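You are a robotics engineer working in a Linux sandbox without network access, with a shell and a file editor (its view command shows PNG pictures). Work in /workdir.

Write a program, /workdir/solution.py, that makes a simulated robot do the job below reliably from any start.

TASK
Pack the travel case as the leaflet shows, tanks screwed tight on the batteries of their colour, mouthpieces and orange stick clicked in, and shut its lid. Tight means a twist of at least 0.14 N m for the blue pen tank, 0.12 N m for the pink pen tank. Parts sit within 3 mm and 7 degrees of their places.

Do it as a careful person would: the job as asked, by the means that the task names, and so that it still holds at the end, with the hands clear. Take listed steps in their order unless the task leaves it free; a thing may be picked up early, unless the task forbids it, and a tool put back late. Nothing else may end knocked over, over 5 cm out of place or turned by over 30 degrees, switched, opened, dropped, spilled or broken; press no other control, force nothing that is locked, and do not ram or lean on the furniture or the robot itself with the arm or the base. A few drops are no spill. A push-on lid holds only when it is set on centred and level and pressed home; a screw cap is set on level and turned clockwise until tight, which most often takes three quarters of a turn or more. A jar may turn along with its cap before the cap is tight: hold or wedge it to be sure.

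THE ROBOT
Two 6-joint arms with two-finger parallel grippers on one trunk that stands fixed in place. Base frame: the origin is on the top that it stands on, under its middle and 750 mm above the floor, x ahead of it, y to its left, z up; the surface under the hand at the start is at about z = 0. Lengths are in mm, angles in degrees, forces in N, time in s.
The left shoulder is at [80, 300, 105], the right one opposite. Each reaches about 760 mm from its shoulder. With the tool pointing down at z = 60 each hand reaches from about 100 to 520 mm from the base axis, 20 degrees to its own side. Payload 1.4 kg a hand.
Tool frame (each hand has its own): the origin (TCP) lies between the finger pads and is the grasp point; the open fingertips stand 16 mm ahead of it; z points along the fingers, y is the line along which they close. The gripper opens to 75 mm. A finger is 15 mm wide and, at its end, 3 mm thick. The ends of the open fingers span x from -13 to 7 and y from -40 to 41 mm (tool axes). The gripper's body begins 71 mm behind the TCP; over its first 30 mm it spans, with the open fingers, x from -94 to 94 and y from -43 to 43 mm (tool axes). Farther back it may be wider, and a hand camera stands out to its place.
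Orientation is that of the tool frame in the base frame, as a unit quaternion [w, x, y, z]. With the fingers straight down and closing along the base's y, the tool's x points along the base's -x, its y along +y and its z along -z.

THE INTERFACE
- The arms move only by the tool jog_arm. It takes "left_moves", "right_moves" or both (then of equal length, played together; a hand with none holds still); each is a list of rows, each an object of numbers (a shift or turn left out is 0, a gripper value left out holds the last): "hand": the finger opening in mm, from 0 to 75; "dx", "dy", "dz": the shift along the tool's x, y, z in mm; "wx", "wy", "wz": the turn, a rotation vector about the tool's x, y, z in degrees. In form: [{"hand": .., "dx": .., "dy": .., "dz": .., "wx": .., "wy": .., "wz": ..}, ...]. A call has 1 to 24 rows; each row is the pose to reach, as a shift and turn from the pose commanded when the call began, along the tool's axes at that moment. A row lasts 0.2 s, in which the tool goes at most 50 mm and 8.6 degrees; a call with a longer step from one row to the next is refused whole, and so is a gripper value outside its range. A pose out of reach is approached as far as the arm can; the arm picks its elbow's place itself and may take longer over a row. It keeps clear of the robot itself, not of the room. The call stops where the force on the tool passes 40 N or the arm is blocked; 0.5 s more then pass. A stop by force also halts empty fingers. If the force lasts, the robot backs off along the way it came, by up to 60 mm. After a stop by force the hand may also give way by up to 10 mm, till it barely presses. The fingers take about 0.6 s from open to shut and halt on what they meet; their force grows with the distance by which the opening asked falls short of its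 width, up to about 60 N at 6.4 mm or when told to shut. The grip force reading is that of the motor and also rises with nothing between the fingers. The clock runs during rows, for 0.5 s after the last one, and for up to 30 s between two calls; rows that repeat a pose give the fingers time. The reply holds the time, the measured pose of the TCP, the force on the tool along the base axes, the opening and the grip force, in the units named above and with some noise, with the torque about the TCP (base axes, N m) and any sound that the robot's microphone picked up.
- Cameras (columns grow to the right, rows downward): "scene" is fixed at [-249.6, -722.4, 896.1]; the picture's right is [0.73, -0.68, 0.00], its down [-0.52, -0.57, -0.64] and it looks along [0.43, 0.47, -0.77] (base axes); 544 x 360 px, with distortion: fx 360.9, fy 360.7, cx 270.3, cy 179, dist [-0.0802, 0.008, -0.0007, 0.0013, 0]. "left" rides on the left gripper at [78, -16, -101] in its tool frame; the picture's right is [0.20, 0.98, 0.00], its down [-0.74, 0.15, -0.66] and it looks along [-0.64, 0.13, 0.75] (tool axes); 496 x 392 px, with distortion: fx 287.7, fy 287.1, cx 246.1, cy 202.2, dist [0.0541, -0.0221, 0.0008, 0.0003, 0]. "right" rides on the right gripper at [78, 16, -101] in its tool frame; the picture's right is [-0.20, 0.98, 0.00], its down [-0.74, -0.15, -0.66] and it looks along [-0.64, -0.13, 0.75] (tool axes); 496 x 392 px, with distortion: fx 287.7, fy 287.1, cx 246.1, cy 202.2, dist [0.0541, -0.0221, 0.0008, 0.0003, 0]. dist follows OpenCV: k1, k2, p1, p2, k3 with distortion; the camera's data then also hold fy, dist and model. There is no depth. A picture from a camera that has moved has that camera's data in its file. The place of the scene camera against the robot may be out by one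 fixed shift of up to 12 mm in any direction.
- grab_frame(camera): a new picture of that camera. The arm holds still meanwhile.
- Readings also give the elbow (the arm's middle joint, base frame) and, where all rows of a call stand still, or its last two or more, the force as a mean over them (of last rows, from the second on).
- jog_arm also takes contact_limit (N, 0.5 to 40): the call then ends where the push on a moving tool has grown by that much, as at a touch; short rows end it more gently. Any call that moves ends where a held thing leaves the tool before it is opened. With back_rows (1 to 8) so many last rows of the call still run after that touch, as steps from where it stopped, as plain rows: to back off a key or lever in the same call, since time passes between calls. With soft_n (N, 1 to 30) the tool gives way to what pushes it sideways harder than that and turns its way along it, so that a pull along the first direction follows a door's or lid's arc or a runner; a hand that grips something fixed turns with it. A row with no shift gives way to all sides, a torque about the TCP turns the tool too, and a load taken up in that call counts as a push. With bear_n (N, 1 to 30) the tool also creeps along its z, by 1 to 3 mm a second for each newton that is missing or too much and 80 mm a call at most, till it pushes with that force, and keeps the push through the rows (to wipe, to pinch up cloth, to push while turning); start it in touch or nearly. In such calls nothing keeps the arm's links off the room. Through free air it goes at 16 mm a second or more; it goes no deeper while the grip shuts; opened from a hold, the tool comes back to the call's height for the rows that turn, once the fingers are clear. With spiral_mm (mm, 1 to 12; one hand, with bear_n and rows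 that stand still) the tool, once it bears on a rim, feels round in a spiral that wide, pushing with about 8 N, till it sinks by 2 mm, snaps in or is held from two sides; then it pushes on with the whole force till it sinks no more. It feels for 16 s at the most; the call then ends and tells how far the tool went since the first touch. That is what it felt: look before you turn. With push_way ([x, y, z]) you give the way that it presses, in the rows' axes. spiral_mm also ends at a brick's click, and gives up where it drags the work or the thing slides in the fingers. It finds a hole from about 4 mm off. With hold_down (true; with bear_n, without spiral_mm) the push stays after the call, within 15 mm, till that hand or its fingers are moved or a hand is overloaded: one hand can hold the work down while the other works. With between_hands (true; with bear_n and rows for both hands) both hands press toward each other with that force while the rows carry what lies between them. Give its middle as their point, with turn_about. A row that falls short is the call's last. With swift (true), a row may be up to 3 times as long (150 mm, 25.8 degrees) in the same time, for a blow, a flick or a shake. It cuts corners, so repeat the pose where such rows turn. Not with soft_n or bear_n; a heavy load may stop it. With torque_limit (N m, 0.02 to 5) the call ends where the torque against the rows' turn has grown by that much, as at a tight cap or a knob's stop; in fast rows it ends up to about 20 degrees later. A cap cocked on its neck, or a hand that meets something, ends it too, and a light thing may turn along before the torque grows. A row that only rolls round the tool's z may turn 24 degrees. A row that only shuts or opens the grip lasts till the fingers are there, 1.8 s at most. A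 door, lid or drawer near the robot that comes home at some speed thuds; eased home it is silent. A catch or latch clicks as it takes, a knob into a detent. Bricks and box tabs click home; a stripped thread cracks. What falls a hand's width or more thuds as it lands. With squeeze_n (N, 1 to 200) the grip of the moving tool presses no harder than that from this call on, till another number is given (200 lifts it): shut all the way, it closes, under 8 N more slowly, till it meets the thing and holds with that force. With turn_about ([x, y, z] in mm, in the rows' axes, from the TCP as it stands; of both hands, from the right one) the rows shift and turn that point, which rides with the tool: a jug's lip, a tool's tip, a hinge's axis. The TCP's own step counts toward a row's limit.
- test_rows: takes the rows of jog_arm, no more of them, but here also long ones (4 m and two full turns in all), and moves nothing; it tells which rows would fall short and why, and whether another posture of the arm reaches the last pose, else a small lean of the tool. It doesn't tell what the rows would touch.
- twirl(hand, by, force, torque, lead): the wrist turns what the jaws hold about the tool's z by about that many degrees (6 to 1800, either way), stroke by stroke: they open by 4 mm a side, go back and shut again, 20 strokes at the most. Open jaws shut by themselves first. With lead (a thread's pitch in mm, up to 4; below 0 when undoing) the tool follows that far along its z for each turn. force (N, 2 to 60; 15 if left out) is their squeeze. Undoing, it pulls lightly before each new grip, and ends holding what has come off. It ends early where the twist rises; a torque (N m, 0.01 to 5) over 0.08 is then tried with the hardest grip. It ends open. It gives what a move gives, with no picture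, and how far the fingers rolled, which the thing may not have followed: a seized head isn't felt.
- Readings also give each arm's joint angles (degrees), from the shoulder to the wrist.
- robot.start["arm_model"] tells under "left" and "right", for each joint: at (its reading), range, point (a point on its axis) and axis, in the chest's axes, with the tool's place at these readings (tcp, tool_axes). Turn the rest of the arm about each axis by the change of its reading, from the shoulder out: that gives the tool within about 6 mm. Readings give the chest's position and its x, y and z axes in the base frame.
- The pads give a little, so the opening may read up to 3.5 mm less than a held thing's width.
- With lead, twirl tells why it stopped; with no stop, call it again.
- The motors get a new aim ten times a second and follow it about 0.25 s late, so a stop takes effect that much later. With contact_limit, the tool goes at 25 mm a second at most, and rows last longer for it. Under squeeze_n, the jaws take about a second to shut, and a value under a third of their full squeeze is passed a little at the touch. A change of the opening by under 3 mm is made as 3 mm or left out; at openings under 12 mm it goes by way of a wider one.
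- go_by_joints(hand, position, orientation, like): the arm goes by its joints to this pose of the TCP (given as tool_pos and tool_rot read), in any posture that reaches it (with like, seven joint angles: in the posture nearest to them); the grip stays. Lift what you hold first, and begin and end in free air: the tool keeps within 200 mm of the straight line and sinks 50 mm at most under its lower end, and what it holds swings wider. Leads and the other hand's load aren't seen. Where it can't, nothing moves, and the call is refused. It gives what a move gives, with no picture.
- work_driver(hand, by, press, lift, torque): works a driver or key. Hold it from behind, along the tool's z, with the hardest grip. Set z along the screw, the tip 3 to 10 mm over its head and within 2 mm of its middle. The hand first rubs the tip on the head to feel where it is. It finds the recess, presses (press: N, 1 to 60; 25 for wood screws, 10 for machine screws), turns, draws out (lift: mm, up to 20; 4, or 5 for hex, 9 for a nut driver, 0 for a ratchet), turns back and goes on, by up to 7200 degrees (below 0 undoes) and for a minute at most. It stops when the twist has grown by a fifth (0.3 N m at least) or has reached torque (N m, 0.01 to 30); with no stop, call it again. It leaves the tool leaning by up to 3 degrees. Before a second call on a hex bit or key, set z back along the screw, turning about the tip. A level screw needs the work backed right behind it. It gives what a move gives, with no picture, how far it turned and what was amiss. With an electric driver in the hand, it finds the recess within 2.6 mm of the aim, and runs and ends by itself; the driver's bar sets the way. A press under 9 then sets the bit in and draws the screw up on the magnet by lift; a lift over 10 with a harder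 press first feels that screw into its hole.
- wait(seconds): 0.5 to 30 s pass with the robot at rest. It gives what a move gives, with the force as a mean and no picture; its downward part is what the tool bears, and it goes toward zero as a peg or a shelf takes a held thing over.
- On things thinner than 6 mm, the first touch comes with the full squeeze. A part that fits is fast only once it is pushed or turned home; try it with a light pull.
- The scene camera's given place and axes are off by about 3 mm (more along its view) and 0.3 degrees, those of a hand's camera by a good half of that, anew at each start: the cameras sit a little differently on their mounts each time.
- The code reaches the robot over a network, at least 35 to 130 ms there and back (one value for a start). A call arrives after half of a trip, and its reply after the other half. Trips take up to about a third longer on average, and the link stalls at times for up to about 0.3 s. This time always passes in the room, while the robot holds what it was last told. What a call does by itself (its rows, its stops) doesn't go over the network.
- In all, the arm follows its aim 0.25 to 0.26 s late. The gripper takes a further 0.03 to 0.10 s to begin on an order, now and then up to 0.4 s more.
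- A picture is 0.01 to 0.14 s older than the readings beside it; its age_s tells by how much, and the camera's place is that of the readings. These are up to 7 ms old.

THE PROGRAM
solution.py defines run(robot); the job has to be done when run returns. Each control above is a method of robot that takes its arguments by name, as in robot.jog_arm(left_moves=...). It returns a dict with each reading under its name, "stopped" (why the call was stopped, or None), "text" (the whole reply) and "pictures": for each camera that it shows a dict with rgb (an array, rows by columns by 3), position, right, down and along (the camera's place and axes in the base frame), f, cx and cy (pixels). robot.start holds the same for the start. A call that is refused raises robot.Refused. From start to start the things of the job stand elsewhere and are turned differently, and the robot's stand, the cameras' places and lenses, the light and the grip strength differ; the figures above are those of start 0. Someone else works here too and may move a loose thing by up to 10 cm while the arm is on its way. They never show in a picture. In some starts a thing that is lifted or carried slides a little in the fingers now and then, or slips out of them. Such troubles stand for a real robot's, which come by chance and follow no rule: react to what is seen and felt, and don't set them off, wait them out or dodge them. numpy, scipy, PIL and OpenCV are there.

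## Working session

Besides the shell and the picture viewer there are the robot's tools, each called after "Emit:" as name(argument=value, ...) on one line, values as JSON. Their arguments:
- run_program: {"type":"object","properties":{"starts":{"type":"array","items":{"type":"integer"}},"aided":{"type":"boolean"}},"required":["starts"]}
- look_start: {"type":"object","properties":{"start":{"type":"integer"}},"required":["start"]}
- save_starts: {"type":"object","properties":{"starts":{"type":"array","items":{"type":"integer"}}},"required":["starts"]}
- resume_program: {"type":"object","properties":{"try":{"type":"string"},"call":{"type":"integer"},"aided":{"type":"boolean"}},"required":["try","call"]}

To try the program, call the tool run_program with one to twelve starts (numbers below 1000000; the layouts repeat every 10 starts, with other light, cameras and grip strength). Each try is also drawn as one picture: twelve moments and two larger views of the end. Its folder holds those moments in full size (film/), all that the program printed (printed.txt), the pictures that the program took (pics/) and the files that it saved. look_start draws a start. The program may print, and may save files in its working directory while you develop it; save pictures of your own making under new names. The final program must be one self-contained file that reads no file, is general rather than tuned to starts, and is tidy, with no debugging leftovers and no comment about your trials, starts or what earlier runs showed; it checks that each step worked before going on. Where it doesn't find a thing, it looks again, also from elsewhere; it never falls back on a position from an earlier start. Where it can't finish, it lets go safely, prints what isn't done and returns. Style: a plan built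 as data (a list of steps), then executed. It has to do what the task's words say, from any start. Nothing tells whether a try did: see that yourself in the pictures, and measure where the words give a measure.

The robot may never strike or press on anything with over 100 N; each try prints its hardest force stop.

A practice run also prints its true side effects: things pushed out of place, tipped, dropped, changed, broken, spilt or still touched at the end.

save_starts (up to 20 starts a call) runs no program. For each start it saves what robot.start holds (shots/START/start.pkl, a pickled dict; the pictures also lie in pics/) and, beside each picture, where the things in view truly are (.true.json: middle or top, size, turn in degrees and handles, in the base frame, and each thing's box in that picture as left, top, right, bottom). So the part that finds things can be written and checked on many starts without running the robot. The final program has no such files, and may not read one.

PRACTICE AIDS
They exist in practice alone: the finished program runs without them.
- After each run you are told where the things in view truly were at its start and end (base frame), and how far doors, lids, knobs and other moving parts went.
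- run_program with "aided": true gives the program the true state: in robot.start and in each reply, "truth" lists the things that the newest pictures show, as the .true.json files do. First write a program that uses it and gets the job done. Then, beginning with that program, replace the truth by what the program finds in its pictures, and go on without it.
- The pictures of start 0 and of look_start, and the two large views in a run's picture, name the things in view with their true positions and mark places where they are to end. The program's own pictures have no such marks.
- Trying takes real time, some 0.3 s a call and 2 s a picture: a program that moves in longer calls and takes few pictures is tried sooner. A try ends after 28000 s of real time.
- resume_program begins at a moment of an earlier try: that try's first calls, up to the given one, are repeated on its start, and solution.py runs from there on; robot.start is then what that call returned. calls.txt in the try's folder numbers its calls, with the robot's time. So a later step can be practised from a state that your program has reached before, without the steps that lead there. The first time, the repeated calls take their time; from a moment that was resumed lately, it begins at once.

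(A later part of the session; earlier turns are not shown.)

```bash
cd /workdir && cat src/d_things.py src/e_search.py src/f_belief.py src/g_world.py
```

```text
# ---------------------------------------------------------------- the things of the job

# The way each colour leans from grey, in the logarithms of red, green and blue.
HUE = {"blue": vec(-.17, -.06, .23), "pink": vec(.24, -.21, -.03), "orange": vec(.44, -.01, -.43),
       "green": vec(-.27, .27, 0), "yellow": vec(.3, .18, -.48), "brown": vec(.2, -.02, -.18),
       "red": vec(.54, -.28, -.26), "brass": vec(.24, .07, -.31), "lining": vec(-.37, -.05, .42)}
# How the colour changes from a part to what lies behind it.
AWAY = {"blue": vec(1, .8, .3), "pink": vec(.2, 1, .6), "orange": vec(-.1, .6, 1), "green": vec(1, .2, .6),
        "yellow": vec(-.2, 0, 1), "brown": vec(.6, .9, 1), "red": vec(0, 1, 1), "brass": vec(-.3, .1, 1)}

FOAM_TOP = 22.0
RINGS = {"brown": 54, "green": 18, "yellow": -18, "red": -54}
RING_X = 88
COIL_HOLES = [(x, 58) for x in (-88, -56, -24, 8)]
PEN_SLOTS = {"pink": -23, "blue": -55}
LID_OPEN, LID_DEPTH = 112.0, 34.0


def on_axis(colour, *heights):
    return [(z * Z, colour) for z in heights]


def battery(colour):
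    return Round([(0, 55.6, 6.65, 6.65, AWAY[colour]), (55.6, 70, 6.9, 6.9, ANY), (70, 74, 3, 3, AWAY["brass"])],
                 on_axis(colour, 28, 46), lines=[(55.6, 6.9, AWAY[colour])])


def tank(colour):
    return Round([(0, 8, 6.9, 6.9, ANY), (8, 36.7, 6.55, 6.55, AWAY[colour]), (36.7, 45, 6.9, 6.9, ANY)],
                 on_axis(colour, 22), lines=[(36.7, 6.9, AWAY[colour])], bore=2.95)


def refill(colour):
    return Round([(0, 19, 9.5, 9.5, AWAY[colour]), (19, 29, 9.5, 9.5, None), (29, 40, 7.2, 7.2, AWAY[colour]),
                  (40, 46, 3.5, 3.5, None)], on_axis(colour, 12, 38))


MOUTHPIECE = Round([(0, 6, 3, 3, LIGHTER), (6, 13, 4.6, 4, LIGHTER), (13, 20, 4, 4.3, LIGHTER)], on_axis("black", 13))
COIL = Round([(0, 24, 5.35, 5.35, AWAY["brass"]), (24, 26, 5.35, 3, AWAY["brass"])], on_axis("brass", 18))
CAR_PLUG = Round([(0, 3, 2.5, 2.5, None), (3, 10, 6, 9.4, LIGHTER), (10, 37.6, 9.4, 9.4, LIGHTER), (37.6, 49.4, 10.3, 10.3, ANY)],
                 on_axis("black", 12, 30), lines=[(37.6, 10.3, LIGHTER)])
WALL_PLUG = Block([(7.5, 3, 0, 16, 0, None), (14.6, 10.6, 16, 46, 2, ANY)], [], slot=(6.1, 2.4))
STICK = Block([(6, 2.3, 0, 8, 0, ANY), (8.6, 4.6, 8, 38, 1, AWAY["orange"])], on_axis("orange", 16, 30))


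class Holder:
    ground = (0, 0), (100, 75)

    def __init__(self, top):
        self.top, self.spots = top, []
        self.solids = [box((-100, 100), (-75, 75), (0, top))]
        self.rim = rim_edges(oblong(0, 0, 100, 75), top, ANY, 3.5)

    def outline(self, eye):
        return self.rim


class Case:
    ground = (0, 45), (112.5, 125)

    def __init__(self):
        self.top = FOAM_TOP
        self.solids = [box((-112.5, 112.5), (-80, 80), (0, FOAM_TOP))]
        self.marks = np.vstack(
            [round_edge((RING_X, y, FOAM_TOP), 13.5, AWAY[c] - 0.3, 32) for c, y in RINGS.items()]
            + [round_edge((43, y, FOAM_TOP), 5, AWAY[c] - 0.3, 14) for c, y in PEN_SLOTS.items()]
            + [round_edge((x, y, FOAM_TOP), 6.05, LIGHTER, 20) for x, y in COIL_HOLES]
            + [rim_edges(oblong(0, 0, 109.3, 76.9), FOAM_TOP, -LIGHTER, 4.5)])
        plug = [(-101, 9), (-84.6, 9), (-84.6, 15.5), (-53.3, 15.5), (-53.3, 9.75), (-21.4, 9.75)]
        pens = [(-68, -73), (-42, -73)]
        for y in sorted(PEN_SLOTS.values()):
            side = [(-42, 7.53), (16.5, 7.53), (16.5, 5.3), (30.7, 5.3)]
            pens += [(x, y - w) for x, w in side] + [(x, y + w) for x, w in side[::-1]]
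        pens += [(-42, -5), (-68, -5)]
        for y in sorted(PEN_SLOTS.values())[::-1]:
            pens += [(-68, y + 7.53), (-101, y + 7.53), (-101, y - 7.53), (-68, y - 7.53)]
        pockets = oblong(25, 18, 26, 11), [(x, 18 - w) for x, w in plug] + [(x, 18 + w) for x, w in plug[::-1]], pens
        self.rims = np.vstack([rim_edges(p, FOAM_TOP, LIGHTER) for p in pockets])
        self.spots = ([(vec(RING_X, y + side, FOAM_TOP), c) for c, y in RINGS.items() for side in (-11.5, 11.5)]
                      + [(vec(x, y, FOAM_TOP), "foam") for x in (-95, -40, 25, 62) for y in (-70, -39, 0, 41, 68)]
                      + [(vec(x, y, 12), "black") for x in (-113, 113) for y in (-60, 0, 60)]
                      + [(vec(x, y, 12), "black") for x in (-80, 0, 80) for y in (-81, 84)]
                      + [(vec(x, y, 0), "white") for x in (-135, 135) for y in (-95, -30)])

    def outline(self, eye):
        sight = eye - self.rims[:, :3]
        facing = np.sum(sight * self.rims[:, 6:9], 1) < -0.15 * np.linalg.norm(sight, axis=1)
        return np.vstack([self.marks, self.rims[facing]])


class Lid:
    """In its own frame the hinge is the x axis, and the shut lid lies toward -y."""
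    solids = [box((-112.5, 112.5), (-160, 0), (0, LID_DEPTH))]
    spots = [(vec(x, y, LID_DEPTH - 4), "lining") for x in (-75, 0, 75) for y in (-40, -125)]

    @staticmethod
    def hinged(angle):
        return shift(0, 80, FOAM_TOP) @ spin(X, -angle)

    @staticmethod
    def outline(eye):
        return NO_EDGES


class Thing:
    """A shape, and where it is: on the table (no parent), on another thing, or in a hand (the hand's name)."""

    def __init__(self, name, shape, parent=None, local=None):
        self.name, self.shape, self.parent, self.local = name, shape, parent, local


def catalogue():
    case, stand, tray = Thing("case", Case()), Thing("pen parts holder", Holder(20)), Thing("refill holder", Holder(14))
    things = [case, stand, tray, Thing("lid", Lid, case, Lid.hinged(LID_OPEN)),
              Thing("blue battery", battery("blue"), stand, shift(-70, 45, 4)),
              Thing("pink battery", battery("pink"), stand, shift(-20, 45, 4)),
              Thing("pink tank", tank("pink"), stand, shift(-70, -2, 8)),
              Thing("blue tank", tank("blue"), stand, shift(-20, -2, 8)),
              Thing("blue mouthpiece", MOUTHPIECE, stand, shift(-70, -50, 14)),
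              Thing("pink mouthpiece", MOUTHPIECE, stand, shift(-20, -50, 14)),
              Thing("wall plug", WALL_PLUG, stand, shift(55, 35, 4)),
              Thing("stick", STICK, stand, shift(55, -40, 10)),
              Thing("car plug", CAR_PLUG, tray, shift(-25.1, -50, 21) @ spin(Y, 90))]
    for i, (x, colour) in enumerate(zip((-69, -23, 23, 69), ("green", "yellow", "brown", "red"))):
        things += [Thing(f"{colour} refill", refill(colour), tray, shift(x, 48, 4)),
                   Thing(f"coil {i + 1}", COIL, tray, shift(x, -1, 5))]
    return {thing.name: thing for thing in things}


# ---------------------------------------------------------------- finding a body anywhere in a picture

GRID = 3.0


def likeness(pic):
    """For each colour's name, a picture of how like it each pixel is, from 0 to 1."""
    logs = np.log(pic.smooth + 10)
    small = cv2.resize(logs, None, fx=1 / 8, fy=1 / 8, interpolation=cv2.INTER_AREA)
    light = small.mean(2)
    cast = np.median((small - light[..., None])[light > np.percentile(light, 70)], 0)
    white = cv2.GaussianBlur(cv2.dilate(light, np.ones((13, 13), np.uint8)), (0, 0), 4)
    dark = cv2.resize(white, (pic.width, pic.height)) - logs.mean(2)
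    tint = logs - cast - logs.mean(2, keepdims=True)
    strength = np.linalg.norm(tint, axis=2)
    maps = {"black": (dark - 0.6) / 0.4 - 4 * np.maximum(strength - 0.15, 0), "white": (0.6 - dark) / 0.3,
            "foam": np.minimum((tint[..., 2] - tint[..., 0]) / 0.06, np.minimum((0.25 - strength) / 0.1, (1.1 - dark) / 0.3))}
    for name, hue in HUE.items():
        along = tint @ unit(hue)
        maps[name] = (along - 1.3 * np.sqrt(np.maximum(strength ** 2 - along ** 2, 0)) - 0.04) / 0.14
    return {name: np.clip(m, 0, 1).astype(np.float32) for name, m in maps.items()}


def search(pic, camera, hidden, spots, middle, half, count=3):
    """The places (score, x, y, yaw) near middle at which a body's coloured spots suit the picture best."""
    pad = int(max(np.linalg.norm(p[:2]) for p, _ in spots) / GRID) + 2
    xs, ys = (middle[k] + GRID * np.arange(-int(half[k] / GRID) - pad, int(half[k] / GRID) + pad) for k in range(2))
    ground = np.stack(np.meshgrid(xs, ys, [0.0], indexing="ij"), -1)[:, :, 0]
    maps, views, layers = likeness(pic), {}, []
    for p, colour in spots:
        z = round(p[2] / 2) * 2
        if (z, colour) not in views:
            pts = apply(inv(camera), ground + z * Z)
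            uv = pic.pixels(pts)
            seen = (pic.frames(pts) & (pic.sample(uv, hidden) < 0.5)).astype(np.float32)
            like = pic.sample(uv, maps[colour]) * seen
            if colour in HUE and colour != "lining":
                like = cv2.dilate(like, np.ones((2, 2), np.uint8)) - 1.5 * cv2.blur(like, (17, 17))
            elif colour == "black":
                like = like - 0.7 * cv2.blur(like, (21, 21))
            views[z, colour] = (np.maximum(like, 0) - 0.3) * seen
        layers.append(views[z, colour])
    n, m = len(xs) - 2 * pad, len(ys) - 2 * pad
    best, heading = np.full((n, m), -np.inf, np.float32), np.zeros((n, m))
    for yaw in range(0, 360, 2):
        score = np.zeros((n, m), np.float32)
        for layer, (i, j, _) in zip(layers, np.rint(apply(spin(Z, yaw), [p for p, _ in spots]) / GRID).astype(int) + pad):
            score += layer[i:i + n, j:j + m]
        heading[score > best] = yaw
        np.maximum(best, score, out=best)
    found = []
    for _ in range(count):
        i, j = np.unravel_index(best.argmax(), best.shape)
        found.append((best[i, j] / len(spots), xs[i + pad], ys[j + pad], heading[i, j]))
        best[max(i - 8, 0):i + 9, max(j - 8, 0):j + 9] = -np.inf
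    return found


# ---------------------------------------------------------------- where the hands and the bodies truly are

class Belief:
    """A Kalman filter over each arm's errors and the place (x, y, yaw) of each body on the table."""

    OFFSET, SAG, PLAY, FOOT, CAMERA = (slice(6 * k, 6 * k + 6) for k in range(5))
    PLAY_SIGMA = vec(0.12, 0.08, 0.08, 0.12, 0.15, 0.25)
    ARM_SIGMA = np.r_[2.5, 2.0, 2.0, 3.5, 2.5, 2.5, 0.01, 0.15, 0.25, 0.7, 1.0, 0.01, PLAY_SIGMA,
                      1.5, 1.5, 1.5, 0.3, 0.3, 0.3, 1.5, 1.5, 2.2, 0.15, 0.15, 0.15]
    FIT_FLOOR = np.diag(np.square([0.08, 0.08, 0.08, 0.06, 0.06, 0.06]))

    def __init__(self, bodies):
        self.slots = {hand: np.arange(30) + 30 * k for k, hand in enumerate(SIDE)}
        self.slots.update({body: np.arange(3) + 60 + 3 * k for k, body in enumerate(bodies)})
        self.x = np.zeros(60 + 3 * len(bodies))
        self.P = np.diag(np.square(np.r_[self.ARM_SIGMA, self.ARM_SIGMA, np.ones(3 * len(bodies))]))

    def of(self, key, x=None):
        return (self.x if x is None else x)[self.slots[key]]

    def slack(self, hand, q, x=None):
        """True joint angles less those that are read."""
        e = self.of(hand, x)
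        return e[self.OFFSET] + e[self.SAG] * weight_torques(hand, q) + e[self.PLAY]

    def links(self, hand, q, x=None):
        foot = twist(self.of(hand, x)[self.FOOT])
        return [foot @ T for T in links(hand, q + self.slack(hand, q, x))]

    def tool(self, hand, q, x=None):
        return self.links(hand, q, x)[-1]

    def mount(self, hand, x=None):
        return MOUNT[hand] @ twist(self.of(hand, x)[self.CAMERA])

    def body(self, body, x=None):
        px, py, yaw = self.of(body, x)
        return shift(px, py) @ spin(Z, yaw)

    def joints(self, hand, T):
        """The joint readings at which the tool truly is at T, or None."""
        true = inverse(hand, inv(twist(self.of(hand)[self.FOOT])) @ T)
        return None if true is None else true - self.slack(hand, true - self.slack(hand, true))

    def put(self, body, place, mm, deg):
        k = self.slots[body]
        self.x[k], self.P[k, :], self.P[:, k] = place, 0, 0
        self.doubt(body, mm, deg)

    def doubt(self, body, mm, deg):
        k = self.slots[body]
        self.P[k, k] += np.square([mm, mm, deg])

    def stir(self, hand, travel):
        """A joint that moves takes up its play anew."""
        k, keep = self.slots[hand][self.PLAY], 0.3 + 0.65 * np.exp(-np.abs(travel) / 2)
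        self.x[k] *= keep
        self.P[k, :] *= keep[:, None]
        self.P[:, k] *= keep
        self.P[k, k] += (1 - keep ** 2) * self.PLAY_SIGMA ** 2

    def expect(self, model, keys, x=None):
        """The pose that model(x) gives, its slopes, and its covariance."""
        x = self.x if x is None else x
        pose, H = model(x), np.zeros((6, len(x)))
        for k in np.concatenate([self.slots[key] for key in keys]):
            H[:, k] = twist_of(inv(pose) @ model(x + 0.01 * np.eye(len(x))[k])) / 0.01
        return pose, H, H @ self.P @ H.T + self.FIT_FLOOR

    def learn(self, model, keys, fit):
        """Take in a fit that was made with what expect gave as its prior."""
        x = self.x
        for _ in range(3):
            pose, H, S = self.expect(model, keys, x)
            gain = self.P @ H.T @ np.linalg.inv(S)
            miss = twist_of(inv(pose) @ fit.pose)
            x = self.x + gain @ (miss + H @ (x - self.x))
            if np.abs(miss).max() < 1:
                break
        P = self.P - gain @ (S - np.linalg.inv(np.linalg.inv(S) + fit.info)) @ gain.T
        self.x, self.P = x, (P + P.T) / 2


# ---------------------------------------------------------------- the world as the program knows it

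LINK_BALLS = [(1, [(0, 0, z) for z in range(0, 265, 44)], 42),
              (2, [(0, 0, 0), (-40, 0, 30)] + [(-60, 0, z) for z in range(65, 246, 45)], 38),
              (3, [(-15, 0, 35)], 36), (4, [(0, 0, 0), (-30, 0, 0), (-55, 0, 0), (0, 0, 40), (0, 0, 70)], 33),
              (6, [(x, y, -80) for x in (-70, -44, -18) for y in (-28, 0, 28)], 19)]
POLE = Solid([(x + r * a, r * b, z) for x, z, r in ((0, 0, 50), (0, 60, 45), (-260, 700, 45)) for a in (-1, 1) for b in (-1, 1)])


def hand_balls(hand, opening):
    """Balls (x, y, z, radius) that fill the fingers and the camera, in the tool's frame."""
    balls = [(85, -17 * SIDE[hand], -111, 20)] + [(x, -0.2 * x * SIDE[hand], -112, 12) for x in (5, 30, 55)]
    for z, back, radius in ((14.3, -5.8, 2), (9, -10, 2.3), (2, -16, 3), (-7, -23, 3.8), (-19, -33, 6), (-36, -45, 9.5), (-56, -66, 14)):
        for x in np.linspace(6 - radius, back, 2 + int(-back // 18)):
            balls += [(x, s * (opening / 2 + radius), z, radius) for s in (-1, 1)]
    return np.array(balls, float)


def filling(shape):
    """Balls that fill a part."""
    if isinstance(shape, Round):
        return np.array([(0, 0, z, max(r0, r1)) for z0, z1, r0, r1, _ in shape.sections
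                         for z in np.linspace(z0, z1, 2 + int((z1 - z0) / 9))])
    return np.array([(x, 0, z, y) for hx, y, z0, z1, _, _ in shape.boxes for x in (y - hx, hx - y)
                     for z in np.linspace(z0, z1, 4)])


class View:
    """A hand camera's picture, and the arm's joints and opening at that time."""

    def __init__(self, hand, pic, q, opening):
        self.hand, self.pic, self.q, self.opening = hand, pic, q, opening


class World:
    def __init__(self, start):
        self.things = catalogue()
        self.bodies = [thing for thing in self.things.values() if thing.parent is None]
        self.belief = Belief(self.bodies)
        self.q, self.read, self.opening, self.force = {}, {}, {}, {}
        self.note(start)

    def note(self, reply):
        for hand in SIDE:
            w, x, y, z = reply[f"{hand}_tool_rot"]
            self.read[hand] = frame(reply[f"{hand}_tool_pos"], Rotation.from_quat([x, y, z, w]).as_matrix())
            q = inverse(hand, self.read[hand])
            if hand in self.q and np.abs(q - self.q[hand]).max() > 0.3:
                self.belief.stir(hand, q - self.q[hand])
            self.q[hand], self.opening[hand] = q, reply[f"{hand}_gripper_width"]
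            self.force[hand] = vec(*reply[f"{hand}_force"])

    def pose(self, thing):
        if isinstance(thing, str):
            return self.belief.tool(thing, self.q[thing])
        return self.belief.body(thing) if thing.parent is None else self.pose(thing.parent) @ thing.local

    def family(self, thing):
        """A thing or a hand's load, with all that rides on it, as (thing, pose in the first one's frame)."""
        found = [] if isinstance(thing, str) else [(thing, np.eye(4))]
        for child in self.things.values():
            if child.parent == thing:
                found += [(rider, child.local @ T) for rider, T in self.family(child)]
        return found

    def solids(self, parents, without=()):
        return [solid.at(self.pose(parent) @ T) for parent in parents for thing, T in self.family(parent)
                if thing not in without for solid in thing.shape.solids]

    def balls(self, hand, q, opening, loaded=True):
        """Centres, for each row of joint readings, and radii of balls that fill an arm and its load."""
        L = self.belief.links(hand, np.atleast_2d(q))
        ends = [hand_balls(hand, opening)]
        for thing, T in self.family(hand) if loaded else []:
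            ends.append(filling(thing.shape))
            ends[-1][:, :3] = apply(T, ends[-1][:, :3])
        ends = np.vstack(ends)
        centres = [apply(L[k], pts) for k, pts, _ in LINK_BALLS] + [apply(L[6], ends[:, :3])]
        return np.concatenate(centres, 1), np.concatenate([[r] * len(pts) for _, pts, r in LINK_BALLS] + [ends[:, 3]])

    def robot_mask(self, pic, camera):
        """Where the arms stand in the scene camera's picture."""
        mask = np.zeros((pic.height, pic.width), np.float32)
        for hand in SIDE:
            centres, radii = self.balls(hand, self.q[hand], self.opening[hand])
            for p, r in zip(apply(inv(camera), centres[0]), radii):
                if p[2] > 50:
                    cv2.circle(mask, np.rint(pic.pixels(p)).astype(int).tolist(), int((r + 6) * pic.f[0] / p[2]), 1, -1)
        return mask

    def spots(self, body):
        return [(apply(T, p), colour) for thing, T in self.family(body) for p, colour in thing.shape.spots]

    # ------------------------------------------------------------ seeing

    def camera(self, view, x=None):
        return self.belief.tool(view.hand, view.q, x) @ self.belief.mount(view.hand, x)

    def hand_solids(self, view):
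        return [solid.at(inv(self.belief.mount(view.hand))) for solid in finger_solids(view.opening) + [RAIL]]

    def hand_mask(self, view):
        mask = np.zeros((view.pic.height, view.pic.width), np.float32)
        load = [solid.at(inv(self.camera(view))) for solid in self.solids([view.hand])]
        for solid in self.hand_solids(view) + load:
            cv2.fillConvexPoly(mask, cv2.convexHull(np.rint(view.pic.pixels(solid.corners)).astype(np.int32)), 1)
        return cv2.dilate(mask, np.ones((13, 13), np.uint8))

    def outline(self, view, members):
        """A function that gives the edges of a group of things that the camera can see, for a pose of the group."""
        things = [thing for thing, _ in members]
        fingers = self.hand_solids(view)
        others = [solid.at(inv(self.camera(view))) for solid in self.solids(self.bodies + list(SIDE), things)]
        own = [[solid.at(T) for solid in thing.shape.solids] for thing, T in members]

        def visible(pose):
            eye, found = inv(pose)[:3, 3], []
            for i, (thing, T) in enumerate(members):
                E = moved(T, thing.shape.outline(apply(inv(T), eye)))
                E = E[view.pic.frames(apply(pose, E[:, :3]))]
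                found.append(unhidden(E, eye, sum(own[:i] + own[i + 1:], []), 0.8))
            E = unhidden(moved(pose, np.vstack(found)), np.zeros(3), others, 0.8)
            for solid in fingers:
                E = E[~solid.hides(1.6 * E[:, :3], np.zeros(3), 2.0)]
            return moved(inv(pose), E)
        return visible

    def fit_fingers(self, view):
        """Learn where the camera sits on the hand from the outline of the empty fingers."""
        def model(x):
            return inv(self.belief.mount(view.hand, x))
        start, _, S = self.belief.expect(model, [view.hand])
        E = finger_edges(view.opening, MOUNT[view.hand][:3, 3])
        E = E[view.pic.frames(apply(start, E[:, :3]))]
        fit = fit_pose(view.pic, lambda _: E, start, np.linalg.inv(S), reaches=(12, 9, 6, 4, 3, 2, 2))
        if fit.share > 0.6:
            self.belief.learn(model, [view.hand], fit)
        return fit

    def fit_body(self, view, body, guess=None):
        """Fit a body, with all that stands on it, from where it is believed to be or from a guess (x, y, yaw)."""
        def model(x):
            return inv(self.camera(view, x)) @ self.belief.body(body, x)
        prior, _, S = self.belief.expect(model, [view.hand, body])
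        start = prior if guess is None else inv(self.camera(view)) @ shift(*guess[:2]) @ spin(Z, guess[2])
        visible = self.outline(view, self.family(body))
        fit = fit_pose(view.pic, visible, start, np.linalg.inv(S), prior, (5, 4, 3, 2, 2) if guess is None else (8, 8, 6, 5, 4, 3, 2, 2))
        miss = twist_of(inv(prior) @ fit.pose)
        fit.surprise = math.sqrt(miss @ np.linalg.solve(S, miss))
        fit.take = lambda: self.belief.learn(model, [view.hand, body], fit)
        return fit

    def fit_part(self, view, part, mm, deg, reaches=(6, 4, 3, 2, 2), whole=True):
        """Fit a part, loose on its parent by so many mm and degrees along its own axes."""
        seat = inv(self.camera(view)) @ self.pose(part.parent)
        members = self.family(part) if whole else [(part, np.eye(4))]
        fit = fit_pose(view.pic, self.outline(view, members), seat @ part.local, loose(*mm, *deg), reaches=reaches)
        fit.local = inv(seat) @ fit.pose
        return fit

    # ------------------------------------------------------------ keeping clear

    def floor(self, pts):
        """Away from the things of the job the table's load is unknown, so the arms stay the higher the farther out."""
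        away = np.full(pts.shape[:-1], np.inf)
        for body in self.bodies:
            local = apply(inv(self.pose(body)), pts)[..., :2] - body.shape.ground[0]
            away = np.minimum(away, np.linalg.norm(np.maximum(np.abs(local) - body.shape.ground[1], 0), axis=-1))
        return np.clip(1.5 * (away - 70), 0, 235)

    def clearance(self, hand, opening, without=(), loaded=True, partner=True):
        """A function that gives, for rows of joint readings, the arm's least distance to anything."""
        solids = self.solids(self.bodies, without) + [POLE]
        planes = np.vstack([solid.planes for solid in solids]).astype(np.float32)
        cuts = np.cumsum([0] + [len(solid.planes) for solid in solids[:-1]])
        other = OTHER[hand]
        mate, mate_radii = self.balls(other, self.q[other], self.opening[other])
        upper, outer = len(LINK_BALLS[0][1]), sum(len(pts) for _, pts, _ in LINK_BALLS[:3])
        foot = apply(shift(60, 300 * SIDE[hand]), [(0, y, z) for y, z in ((-65, -35), (65, -35), (0, 10), (0, 55))])

        def apart(a, ra, b, rb):
            return (np.linalg.norm(a[:, :, None] - b[:, None], axis=3) - ra[:, None] - rb).min((1, 2))

        def least(q):
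            centres, radii = self.balls(hand, q, opening, loaded)
            free, r = centres[:, upper:].astype(np.float32), radii[upper:]
            gaps = np.maximum.reduceat(free @ planes[:, :3].T + planes[:, 3], cuts, axis=2).min(2)
            gaps = (np.minimum(gaps, free[..., 2] - self.floor(free)) - r).min(1)
            trunk = np.concatenate([centres[:, :upper], np.broadcast_to(foot, (len(centres), 4, 3))], 1)
            gaps = np.minimum(gaps, apart(centres[:, outer:], radii[outer:], trunk, np.r_[radii[:upper], [48] * 4]))
            return np.minimum(gaps, apart(centres, radii, mate, mate_radii) - 4) if partner else gaps
        return least


def route(start, goal, clearance, margin):
    """Corner points of a free way between two sets of joint readings, or None."""
    ends = np.array([start, goal])
    allowed = clearance(ends) - 1.5

    def free(a, b):
        way = np.linspace(a, b, 2 + int(np.abs((b - a) * JOINT_REACH).sum() / 16))
        gone = np.linalg.norm((way[:, None] - ends) * JOINT_REACH, axis=2)
        need = np.minimum(margin, (allowed + 0.12 * gone).min(1))
        return all((clearance(way[k::4]) >= need[k::4]).all() for k in range(min(4, len(way))))

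    def length(path):
        return np.linalg.norm(np.diff(path, axis=0) * JOINT_REACH, axis=1).sum()

    def branch(tree, k):
        return [] if k is None else branch(tree, tree[k][1]) + [tree[k][0]]

    if free(start, goal):
        return [start, goal]
    rng, trees, paths = np.random.default_rng(0), [[(start, None)], [(goal, None)]], []
    for attempt in range(1200):
        spread = 6 + min(attempt / 6, 45)
        q = start + (goal - start) * rng.uniform() if attempt % 3 else ends[rng.integers(2)]
        q = np.clip(q + rng.normal(size=6) * spread * vec(0.6, 1, 1, 1, 0.5, 1), JOINT_LOW + 4, JOINT_HIGH - 4)
        if clearance(q)[0] < margin / 2:
            continue
        joined = []
        for tree in trees:
            k = int(np.argmin([length([node, q]) for node, _ in tree]))
            if free(tree[k][0], q):
                tree.append((q, k))
                joined.append(branch(tree, len(tree) - 1))
        if len(joined) == 2:
            paths.append(joined[0] + joined[1][-2::-1])
        if len(paths) >= 3:
            break
    for path in paths:
        k = 1
        while k < len(path) - 1:
            if free(path[k - 1], path[k + 1]):
                del path[k]
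            else:
                k += 1
    return min(paths, key=length, default=None)
```

```bash
cd /workdir && cat src/h_arm.py src/i_find.py src/j_hands.py src/x_bot.py exp/e5.py an.py fake.py fr1.py
```

```text
# ---------------------------------------------------------------- moving an arm

class Trouble(Exception):
    """A step didn't go as it should."""


class Arm:
    """One arm. Poses given to it are true poses of its tool in the base frame."""

    def __init__(self, robot, world, hand):
        self.robot, self.world, self.hand = robot, world, hand
        self.aim = world.read[hand]
        self.asked = world.opening[hand]

    @property
    def pose(self):
        return self.world.pose(self.hand)

    @property
    def q(self):
        return self.world.q[self.hand]

    @property
    def opening(self):
        return self.world.opening[self.hand]

    def joints(self, T):
        return self.world.belief.joints(self.hand, T)

    def reading(self, T):
        q = self.joints(T)
        if joint_room(q) < 0:
            raise Trouble(f"the {self.hand} hand can't reach {np.round(T[:3, 3])}")
        return forward(self.hand, q)

    def call(self, control, **arguments):
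        reply = getattr(self.robot, control)(**arguments)
        self.world.note(reply)
        return reply

    def play(self, aims, opening=None, **options):
        """Send commanded poses as rows; gives the last reply."""
        for k in range(0, len(aims), 24):
            rows = [dict(zip(("dx", "dy", "dz", "wx", "wy", "wz"), twist_of(inv(self.aim) @ T).round(4).tolist()))
                    for T in aims[k:k + 24]]
            if opening is not None:
                rows, self.asked = [dict(row, hand=float(opening)) for row in rows], opening
            reply = self.call("jog_arm", **{f"{self.hand}_moves": rows}, **options)
            self.aim = aims[k:k + 24][-1]
            if reply["stopped"] or any("reach" in key for key in reply):
                self.aim = self.world.read[self.hand]
                break
        return reply

    def line(self, goal, step, turn_step=5.0):
        way = twist_of(inv(self.aim) @ goal)
        count = max(1, math.ceil(np.linalg.norm(way[:3]) / step), math.ceil(np.linalg.norm(way[3:]) / turn_step))
        return [blend(self.aim, goal, (k + 1) / count) for k in range(count)]

    def slide(self, T, step=12.0, **options):
        """Go straight to T."""
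        return self.play(self.line(self.reading(T), step), **options)

    def nudge(self, T, step=12.0, **options):
        """Move by what is missing to T, whatever the arm's lag is now."""
        return self.play(self.line(self.aim @ inv(self.world.read[self.hand]) @ self.reading(T), step), **options)

    def travel(self, T, opening=None):
        """Go to T by a way that is clear of everything."""
        self.travel_joints(inverse(self.hand, self.reading(T)), opening)

    def travel_joints(self, goal, opening=None, margin=18.0):
        path = route(self.q, goal, self.world.clearance(self.hand, max(self.opening, opening or 0)), margin)
        if path is None:
            raise Trouble(f"no free way for the {self.hand} hand")
        aims = []
        for a, b in zip([inverse(self.hand, self.aim)] + path[1:], path[1:]):
            way = forward(self.hand, np.linspace(a, b, 41))
            steps = np.array([twist_of(inv(A) @ B) for A, B in zip(way, way[1:])])
            rows = 40 * max(np.linalg.norm(steps[:, :3], axis=1).max() / 38, np.linalg.norm(steps[:, 3:], axis=1).max() / 7.5)
            share = np.r_[0.4, np.ones(math.ceil(rows)), 0.4].cumsum()
            aims += list(forward(self.hand, a + np.outer(share / share[-1], b - a)))
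        reply = self.play(aims, opening)
        miss = twist_of(inv(self.world.read[self.hand]) @ aims[-1])
        if reply["stopped"] or np.linalg.norm(miss[:3]) > 15:
            self.aim = self.world.read[self.hand]
            raise Trouble(f"the {self.hand} hand was held up on its way: {reply['stopped']}")
        self.aim = blend(self.aim, self.world.read[self.hand], 0.3)

    def settle(self, T, tip=(0, 0, 0), across=0.4, along=1.0, tries=8):
        """Correct the aim till a point of the tool is where it is at T; gives what is left, level and upright."""
        for attempt in range(tries + 1):
            miss = apply(T, tip) - apply(self.pose, tip)
            lean = np.linalg.norm(twist_of(inv(self.pose) @ T)[3:])
            if attempt == tries or (np.linalg.norm(miss[:2]) < across and abs(miss[2]) < along and lean < 1.0):
                return np.linalg.norm(miss[:2]), miss[2]
            self.nudge(T if lean > 0.6 else frame(miss) @ self.pose)

    def grip(self, opening, force=200.0):
        """Set the fingers; gives the opening that they come to."""
        self.play([self.aim], opening, squeeze_n=force)
        for _ in range(4):
            before = self.opening
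            self.play([self.aim])
            if abs(self.opening - before) < 0.3:
                break
        return self.opening

    def look(self):
        pic = Picture(self.robot.grab_frame(camera=self.hand)["pictures"][self.hand])
        return View(self.hand, pic, self.q, self.opening)

    def best(self, ways, opening, without=(), loaded=True, least=1.5, partner=False):
        """Of (cost, poses) pairs, the poses that are all in reach and clear, with the most room for the least cost."""
        clearance, ranked = self.world.clearance(self.hand, opening, without, loaded, partner), []
        for cost, poses in ways:
            joints = [self.joints(T) for T in poses]
            room = min(joint_room(q) for q in joints)
            if room > 2:
                gaps = clearance(np.array(joints))
                if gaps.min() > least:
                    ranked.append((np.minimum(gaps, 20).mean() + min(gaps.min(), 8) + 0.5 * min(room, 15) - cost, poses))
        return max(ranked, key=lambda entry: entry[0])[1] if ranked else None

    def heading(self, p):
        return math.degrees(math.atan2(p[1] - 300 * SIDE[self.hand], p[0] - 60))

    def distance(self, p):
        return math.hypot(p[0] - 60, p[1] - 300 * SIDE[self.hand])


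# ---------------------------------------------------------------- finding the case and the holders

class Cell:
    """The robot and what it knows of its table."""

    def __init__(self, robot):
        self.robot, self.world = robot, World(robot.start)
        self.things = self.world.things
        self.arms = {hand: Arm(robot, self.world, hand) for hand in SIDE}

    def nearest(self, p):
        return min(self.arms.values(), key=lambda arm: arm.distance(p))

    def lift_blind(self, arm):
        """Rise and draw in from where the hand stands, over whatever may be on the table."""
        here = arm.pose[:3, 3]
        heading = arm.heading(here)
        inward = min(0.0, 300 - arm.distance(here)) * vec(math.cos(math.radians(heading)), math.sin(math.radians(heading)), 0)
        for share, z, pitch in ((0, 175, 10), (0.5, 240, 25), (1, 320, 45)):
            T = pointing((here + share * inward) * vec(1, 1, 0) + max(z, here[2]) * Z, heading, pitch)
            if joint_room(arm.joints(T)) > 0:
                arm.slide(T, 30)

    def swing(self, arm, heading):
        goal = np.r_[-SIDE[arm.hand] * heading, arm.q[1:]]
        way = np.linspace(inverse(arm.hand, arm.aim), goal, 2 + int(abs(goal[0] - arm.q[0]) / 5))
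        arm.play(list(forward(arm.hand, way[1:])))

    def scene_guesses(self, shots):
        """Likely places of each body, from scene pictures patched together where the arms hide them."""
        data, hidden = shots[-1]
        rgb = np.asarray(data["rgb"], np.float32)
        for older, mask in shots[-2::-1]:
            both = (mask + hidden) == 0
            gain = np.median(rgb[both], 0) / np.median(np.asarray(older["rgb"])[both], 0)
            rgb = np.where((hidden > mask)[..., None], older["rgb"] * gain, rgb)
            hidden = np.minimum(hidden, mask)
        pic = Picture(dict(data, rgb=rgb))
        return {body: search(pic, pic.pose, hidden, self.world.spots(body), (230, 0), (300, 800)) for body in self.world.bodies}

    def scene_shot(self, data=None):
        data = data or self.robot.grab_frame(camera="scene")["pictures"]["scene"]
        pic = Picture(data)
        return data, self.world.robot_mask(pic, pic.pose)

    def overlook(self, arm, T, half, distance, margin, seed=0):
        """Take a picture of a level patch (pose T, half sizes) from about that distance, keeping a margin to everything."""
        rng, belief = np.random.default_rng(seed), self.world.belief
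        q = rng.uniform((-50, -55, 60, 20, 50, -105), (50, 60, 160, 84, 130, 105), (30000, 6))
        q[:, 0] -= SIDE[arm.hand] * arm.heading(T[:3, 3])
        q = q[(np.abs(q[:, 1:4].sum(1) - 155) < 40) & (q[:, 0] > -130) & (q[:, 0] < 150)]
        cameras = belief.tool(arm.hand, q) @ belief.mount(arm.hand)
        patch = apply(T, [(a * half[0], b * half[1], 20) for a in (-1, -0.35, 0.35, 1) for b in (-1, -0.35, 0.35, 1)])
        sights = patch - cameras[:, None, :3, 3]
        far = np.linalg.norm(sights, axis=2)
        u, v, w = np.moveaxis(sights @ cameras[:, :3, :3], 2, 0)
        shown = (np.abs(u) < 0.75 * w) & (v > -0.62 * w) & (v < (-0.15 + 0.35 * (np.abs(u) < 0.25 * w)) * w)
        merit = shown.mean(1) - 0.8 * np.abs(np.log(far.mean(1) / distance)) - 0.8 * (sights[..., 2] / far).mean(1)
        q = q[np.argsort(-merit)[:400]]
        opening = arm.opening if self.world.family(arm.hand) else 75
        q = q[self.world.clearance(arm.hand, opening)(q) > margin]
        if not len(q):
            raise Trouble(f"the {arm.hand} camera can't get over {np.round(T[:3, 3])}")
        arm.travel_joints(q[0], opening if opening == 75 else None, margin)
        return arm.look()

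    def sight(self, view, body, span=130):
        """Pin a body down in a picture: where it is believed to be, or else anywhere near; tells whether it worked."""
        world, belief = self.world, self.world.belief
        fit = world.fit_body(view, body)
        if not (fit.share > 0.42 and fit.count > 40 and fit.surprise < 6):
            before = belief.x.copy(), belief.P.copy()
            belief.put(body, belief.of(body), 60, 30)
            camera, spots = world.camera(view), world.spots(body)
            guesses = [None] + [g[1:] for g in search(view.pic, camera, world.hand_mask(view), spots, belief.of(body), (span, span))]
            fit = max((world.fit_body(view, body, guess) for guess in guesses), key=lambda f: f.share * f.count)
            trace("wide", body.name, fit.share, fit.count, fit.surprise)
            if not (fit.share > 0.42 and fit.count > 60 and fit.surprise < 6):
                belief.x, belief.P = before
                return False
        fit.take()
        trace("sight", body.name, fit.share, fit.count, fit.surprise, belief.of(body))
        return True

    def survey(self):
        world = self.world
        shots = [self.scene_shot(self.robot.start["pictures"]["scene"])]
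        for arm in self.arms.values():
            self.lift_blind(arm)
        for heading in (50, -5):
            for arm in self.arms.values():
                self.swing(arm, heading * SIDE[arm.hand])
            shots.append(self.scene_shot())
        guesses = self.scene_guesses(shots)
        for body in world.bodies:
            trace("guess", body.name, guesses[body][0], guesses[body][1][0])
            world.belief.put(body, guesses[body][0][1:], 12, 3)
        for body in world.bodies:
            p = world.pose(body)[:3, 3]
            for arm in sorted(self.arms.values(), key=lambda arm: arm.distance(p)):
                if arm is self.nearest(p) or arm.distance(p) < 480:
                    for distance, margin in ((300, 50), (220, 25)):
                        view = self.overlook(arm, world.pose(body), (90, 65), distance, margin)
                        f = world.fit_fingers(view)
                        trace("fingers", arm.hand, f.share, f.count, world.belief.of(arm.hand)[24:27])
                        if not self.sight(view, body):
                            raise Trouble(f"{body.name} not seen")
                    self.park(arm)

    def park(self, arm):
        heading = 15 * SIDE[arm.hand]
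        arm.travel(pointing(vec(60, 300 * SIDE[arm.hand], 290) + apply(spin(Z, heading), 210 * X), heading, 40))


# ---------------------------------------------------------------- taking and setting parts

FINGERTIP = 16.3


def from_above(height):
    """The tool's pose in a part's frame when its fingertips reach down to that height on the part."""
    return shift(z=height + FINGERTIP) @ spin(Y, 180)


def raised(T, mm):
    return shift(z=mm) @ T


class Hands(Cell):
    def body_of(self, thing):
        while isinstance(thing.parent, Thing):
            thing = thing.parent
        return thing

    def see(self, arm, body):
        view = arm.look()
        if not self.sight(view, body):
            raise Trouble(f"the {body.name} isn't where it was")
        return view

    def pick(self, arm, part, grips, width, force, lift):
        world, body = self.world, self.body_of(part)
        opening, hover = width + 18, 28
        ways = [(0.02 * abs(wrap(yaw_of(world.pose(part) @ G) - arm.heading(world.pose(part)[:3, 3]) - 180)),
                 [world.pose(part) @ G, raised(world.pose(part) @ G, max(hover, lift))]) for G in grips]
        poses = arm.best(ways, opening, [part])
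        if poses is None:
            raise Trouble(f"no room to take the {part.name}")
        grip = inv(world.pose(part)) @ poses[0]
        arm.travel(raised(poses[0], hover), opening)
        for gap in (hover, 0):
            if gap == 0:
                arm.nudge(world.pose(part) @ grip, 6)
            arm.settle(raised(world.pose(part) @ grip, gap), across=0.6)
            view = self.see(arm, body)
            fit = world.fit_part(view, part, (0.5, 0.5, 0.1), (0.5, 0.5, 0.5))
            trace("part", part.name, fit.share, fit.count, twist_of(inv(part.local) @ fit.local), "tool miss", twist_of(inv(arm.pose) @ raised(world.pose(part) @ grip, gap)))
            arm.settle(raised(world.pose(part) @ grip, gap), across=0.5)
        before = arm.pose
        got = arm.grip(0, force)
        trace("grip", got, twist_of(inv(before) @ arm.pose))
        part.parent, part.local = arm.hand, inv(arm.pose) @ world.pose(part)
        world.belief.doubt(body, 0.5, 0.3)
        arm.nudge(raised(arm.pose, lift), 5)
        self.see_load(arm.look(), part)

    def see_load(self, view, part):
        fit = self.world.fit_part(view, part, (0.7, 0.7, 0.5), (1.5, 1.5, 1.5))
        trace("load", part.name, fit.share, fit.count, twist_of(inv(part.local) @ fit.local), fit.local[:3, 3], fit.local[:3, 2] * 57.3)
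        if fit.share > 0.4:
            part.local = fit.local
        return fit

import pickle, time
np.set_printoptions(precision=2,suppress=True,linewidth=170)
def rdpose(r,h):
    q=r[h+'_tool_rot']; return frame(r[h+'_tool_pos'],Rotation.from_quat([q[1],q[2],q[3],q[0]]).as_matrix())
def rdq(r,h): return np.delete(np.array(r[h+'_joint angles']),2)
TRACE=[]; REC=[None]
def _fmt(a):
    if isinstance(a,(float,np.floating)): return '%.2f'%a
    if isinstance(a,(tuple,list,np.ndarray)): return '['+' '.join(_fmt(b) for b in a)+']'
    return str(a)
def trace(*a):
    TRACE.append('%d '%(len(REC[0].log) if REC[0] else 0)+' '.join(_fmt(b) for b in a))
def snapshot(w):
    return dict(x=w.belief.x.copy(),P=w.belief.P.astype(np.float32),q=dict(w.q),opening=dict(w.opening),
                things={n:(getattr(t.parent,'name',t.parent),None if t.local is None else t.local.copy()) for n,t in w.things.items()})
class Rec:
    def __init__(s,robot): s.r=robot; s.start=robot.start; s.log=[]; s.world=None; s.Refused=getattr(robot,'Refused',ValueError); REC[0]=s
    def __getattr__(s,name):
        def f(**k):
            r=getattr(s.r,name)(**k)
            s.log.append([name,k,r,snapshot(s.world) if name=='grab_frame' and s.world else None])
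            odd=[(a,v) for a,v in r.items() if v and not a.startswith(('left_','right_','left j','right j','chest','clock','text','pictures','truth','taken'))]
            if odd: trace('   !',name,odd)
            return r
        return f
    def save(s):
        pickle.dump((s.start,s.log),open('log.pkl','wb')); open('trace.txt','w').write('\n'.join(TRACE)+'\n')
def run(robot):
    rec=Rec(robot)
    try: experiment(rec)
    except Exception:
        import traceback; trace(traceback.format_exc()); print(' | '.join(l.strip() for l in TRACE[-1].split('\n') if l.strip().startswith('File')).replace('File "solution.py", ','')[-200:],TRACE[-1].strip().split('\n')[-1])
    finally: rec.save()

def peg(c,arm,part,x,y,mode):
    w=c.world; case=c.things['case']
    def goal(gap,yaw): return w.pose(case)@shift(x,y,22+gap)@spin(Z,yaw)@inv(part.local)
    ways=[(0.02*abs(wrap(yaw_of(goal(0,a))-arm.heading(goal(0,a)[:3,3])-180)),[goal(-8,a),goal(30,a)]) for a in range(0,360,10)]
    poses=arm.best(ways,arm.opening+8,loaded=False); yaw=yaw_of(inv(w.pose(case))@poses[0]@part.local)
    arm.travel(goal(25,yaw))
    for gap in (25,4,4,2):
        r=arm.settle(goal(gap,yaw),part.local[:3,3],across=.35 if gap<10 else 1); v=c.see(arm,case); c.see_load(v,part)
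        trace('at',gap,r,(inv(w.pose(case))@w.pose(part))[:3,3]-(x,y,22))
    arm.settle(goal(2,yaw),part.local[:3,3],across=.35)
    def where(t): trace(t,(inv(w.pose(case))@w.pose(part))[:3,3]-(x,y,22),w.force[arm.hand],arm.opening)
    where('ready')
    if mode==0:
        for k in range(9):
            arm.play(arm.line(raised(arm.aim,-2),1)); where('step')
            if (inv(arm.aim)@w.read[arm.hand])[2,3]<-3.5: break
    else:
        arm.play([arm.aim]*3,bear_n=6,**({'spiral_mm':3} if mode==2 else {})); arm.aim=w.read[arm.hand]; where('bear'); trace(c.robot.log[-1][2]['text'][:200].split('clock')[0])
    v=c.see(arm,case); c.see_load(v,part); where('in')
    part.parent,part.local=case,inv(w.pose(case))@w.pose(part)
    arm.grip(arm.opening+12); arm.nudge(raised(arm.pose,35),8); v=c.see(arm,case)
    f=w.fit_part(v,part,(.3,.3,4),(1,1,1)); trace('set',f.share,f.local[:3,3])
def experiment(robot):
    c=Hands(robot); robot.world=w=c.world; T=c.things
    c.survey()
    A=c.nearest(w.pose(T['refill holder'])[:3,3]); B=c.arms[OTHER[A.hand]]
    rnd=lambda h:[spin(Z,a)@from_above(h) for a in range(0,360,10)]
    for k in range(3):
        p=T['coil %d'%(k+1)]; c.pick(A,p,rnd(15),11,30,30); peg(c,A,p,*COIL_HOLES[k+1],k)
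    for k,col in enumerate(('brown','green','yellow')):
        p=T[col+' refill']; c.pick(A,p,rnd(31),14,30,45); peg(c,A,p,RING_X,RINGS[col],k)
    c.park(A)
    for n,h,wd,l,g in (('pink tank',27,14,25,0),('blue mouthpiece',8,9,20,0),('stick',22,10,22,1),('wall plug',32,22,28,1)):
        p=T[n]; par,loc=p.parent,p.local
        c.pick(B,p,rnd(h) if not g else [spin(Z,a)@from_above(h) for a in (0,180)],wd,40,l)
        B.nudge(raised(B.pose,-l+3),4); B.play([B.aim]*3,bear_n=4); B.aim=w.read[B.hand]; trace('back',(inv(w.pose(par))@w.pose(p))[:3,3])
        B.grip(wd+16); p.parent,p.local=par,loc; B.nudge(raised(B.pose,35),8)
    c.park(B)
from ld import *
class Run:
    def __init__(s,n,start=None):
        s.d=glob.glob(f'runs/{int(n):03d}_*'+('' if start is None else f'start{start}'))[0]; s.st,s.log=pickle.load(open(s.d+'/log.pkl','rb'))
        s.pics=[i for i,e in enumerate(s.log) if e[0]=='grab_frame' and e[1]['camera']!='scene']
    def world(s,i):
        w=World(s.st); S=s.log[i][3]; w.belief.x=S['x'].copy(); w.belief.P=S['P'].astype(float); w.q=dict(S['q']); w.opening=dict(S['opening'])
        for n,(p,l) in S['things'].items():
            if n in w.things: w.things[n].parent=w.things.get(p,p); w.things[n].local=l
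        h=s.log[i][1]['camera']; return w,View(h,Picture(s.log[i][2]['pictures'][h]),w.q[h],w.opening[h])
    def rgb(s,i): return s.log[i][2]['pictures'][s.log[i][1]['camera']]['rgb']
def overlay(view,fits,sc=2,crop=None,gamma=.75):
    "fits: list of camera-frame edge arrays; green = matched, red = not"
    im=cv2.resize((255*(view.pic.rgb/255)**gamma).astype(np.uint8),None,fx=sc,fy=sc,interpolation=cv2.INTER_CUBIC)
    for E in fits:
        if not len(E): continue
        uv=view.pic.pixels(E[:,:3]); t,n,w=find_edges(view.pic,E,2); ok=(w>0)&(np.abs(np.sum((t-uv)*n,1))<.8)
        for p,o in zip(uv,ok):
            x,y=np.rint((p+.5)*sc-.5).astype(int); im[max(y,0):y+1+(sc>2),max(x,0):x+1+(sc>2)]=(0,255,0) if o else (255,0,0)
    if crop: im=im[crop[1]*sc:crop[3]*sc,crop[0]*sc:crop[2]*sc]
    return im
def edges_of(w,view,thing,pose=None):
    pose=inv(w.camera(view))@w.pose(thing) if pose is None else pose
    return moved(pose,w.outline(view,w.family(thing))(pose))
# dry run of solution.py: perfect arm; vision is stubbed with the truth
import pickle,sys,time,numpy as np
g={'__name__':'sol'}; exec(compile(open('solution.py').read(),'solution.py','exec'),g); globals().update({k:v for k,v in g.items() if not k.startswith('__')})
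TR=pickle.load(open('truth.pkl','rb')); NM={'case':'case','pen parts holder':'stand','refill holder':'tray'}
class Fake:
    Refused=ValueError
    def __init__(s,i):
        s.start=pickle.load(open(f'shots/{i}/start.pkl','rb')); s.T={h:rdpose(s.start,h) for h in SIDE}; s.w={h:75. for h in SIDE}; s.t=0; s.n=0; s.p=0
    def reply(s):
        r={'stopped':None,'text':'','clock':s.t}; s.n+=1
        for h in SIDE:
            x,y,z,w=Rotation.from_matrix(s.T[h][:3,:3]).as_quat()
            r.update({h+'_tool_pos':list(s.T[h][:3,3]),h+'_tool_rot':[w,x,y,z],h+'_gripper_width':s.w[h],h+'_force':[0,0,0],h+'_wrist_torque':[0,0,0],h+'_finger_force':0})
        return r
    def jog_arm(s,**k):
        for h in SIDE:
            rows=k.get(h+'_moves',[]); T0=s.T[h]; assert len(rows)<=24
            for r in rows:
                T=T0@twist([r.get(a,0) for a in('dx','dy','dz','wx','wy','wz')]); d=twist_of(inv(s.T[h])@T)
                assert np.linalg.norm(d[:3])<=50 and (np.linalg.norm(d[3:])<=8.6 or np.linalg.norm(d[3:5])<.01 and abs(d[5])<=24),d
                assert joint_room(inverse(h,T))>-.5,(h,inverse(h,T)); s.T[h]=T; s.t+=.2
                if 'hand' in r: s.w[h]=max(r['hand'],getattr(s,'width',0)) if r['hand']<3 else r['hand']
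        s.t+=.5; return s.reply()
    def wait(s,**k): return s.reply()
    twirl=wait
    def grab_frame(s,camera): s.p+=1; return {'pictures':s.start['pictures']}
class F:
    share=1;count=200;surprise=0
    def take(s): pass
def fit_part(self,view,part,*a,**k): f=F(); f.local=part.local; return f
World.fit_fingers=lambda *a:F(); World.fit_body=lambda *a:F(); World.fit_part=fit_part
for i in map(int,sys.argv[1:]):
    Cell.scene_guesses=lambda self,shots:{b:[(1,*TR[i%10][NM[b.name]])]*3 for b in self.world.bodies}
    f=Fake(i); t=time.time(); del TRACE[:]; run(f); print(i,'calls',f.n,'pics',f.p,'robot s %.0f'%f.t,'cpu %.1f'%(time.time()-t))
from an import *
def series(R,h,upto=10**9):
    aim=rdpose(R.st,h); q=rdq(R.st,h); out=[]
    for i,e in enumerate(R.log[:upto]):
        if e[0]=='jog_arm' and h+'_moves' in e[1]:
            if 'bear_n' in e[1] or e[2]['stopped']: break
            r=e[1][h+'_moves'][-1]; a0=inverse(h,aim); aim=aim@twist([r.get(k,0) for k in('dx','dy','dz','wx','wy','wz')])
            q1=rdq(e[2],h); out.append((i,q,q1,a0,inverse(h,aim),len(e[1][h+'_moves']))); q=q1
    return out
def scatter(sets,xr,yr,W=300,H=260):
    im=np.full((H,W,3),255,np.uint8); f=lambda x,y:(int((x-xr[0])/(xr[1]-xr[0])*W),int((yr[1]-y)/(yr[1]-yr[0])*H))
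    for g in np.arange(-5,5.1,.5): cv2.line(im,f(g,yr[0]),f(g,yr[1]),(0,0,0) if g==0 else (225,)*3); cv2.line(im,f(xr[0],g),f(xr[1],g),(0,0,0) if g==0 else (225,)*3)
    for P,c in sets:
        for x,y in P: cv2.circle(im,f(x,y),2,c,-1)
    return im
if __name__=='__main__':
    R=Run(13); S=[s for s in series(R,'right') if s[0]>33]; ims=[]
    for j in range(6):
        ims.append(scatter([([(s[4][j]-s[1][j],s[2][j]-s[1][j]) for s in S if s[5]==1],(255,0,0)),([(np.sign(s[2][j]-s[1][j])*1.3+.1*np.random.rand(),s[4][j]-s[2][j]) for s in S if abs(s[2][j]-s[1][j])>1],(0,0,255))],(-1.5,1.5),(-1.3,1.3)))
    o=[]
    for i in (51,74,204,233):
        w,v=R.world(i); p=[t for t in w.things.values() if t.parent=='right'][0]; o.append(overlay(v,[edges_of(w,v,p)],4,(205,95,285,205)))
    cv2.imwrite('v/a.png',np.vstack([np.hstack(ims[:3]),np.hstack(ims[3:])])[:,:,::-1]); mont(o,4,'v/b.png')
    for i in (120,176): print(R.log[i][2]['clock']-R.log[i-1][2]['clock'],R.log[i][2]['text'][:60],R.log[i][2]['text'][-200:])
```

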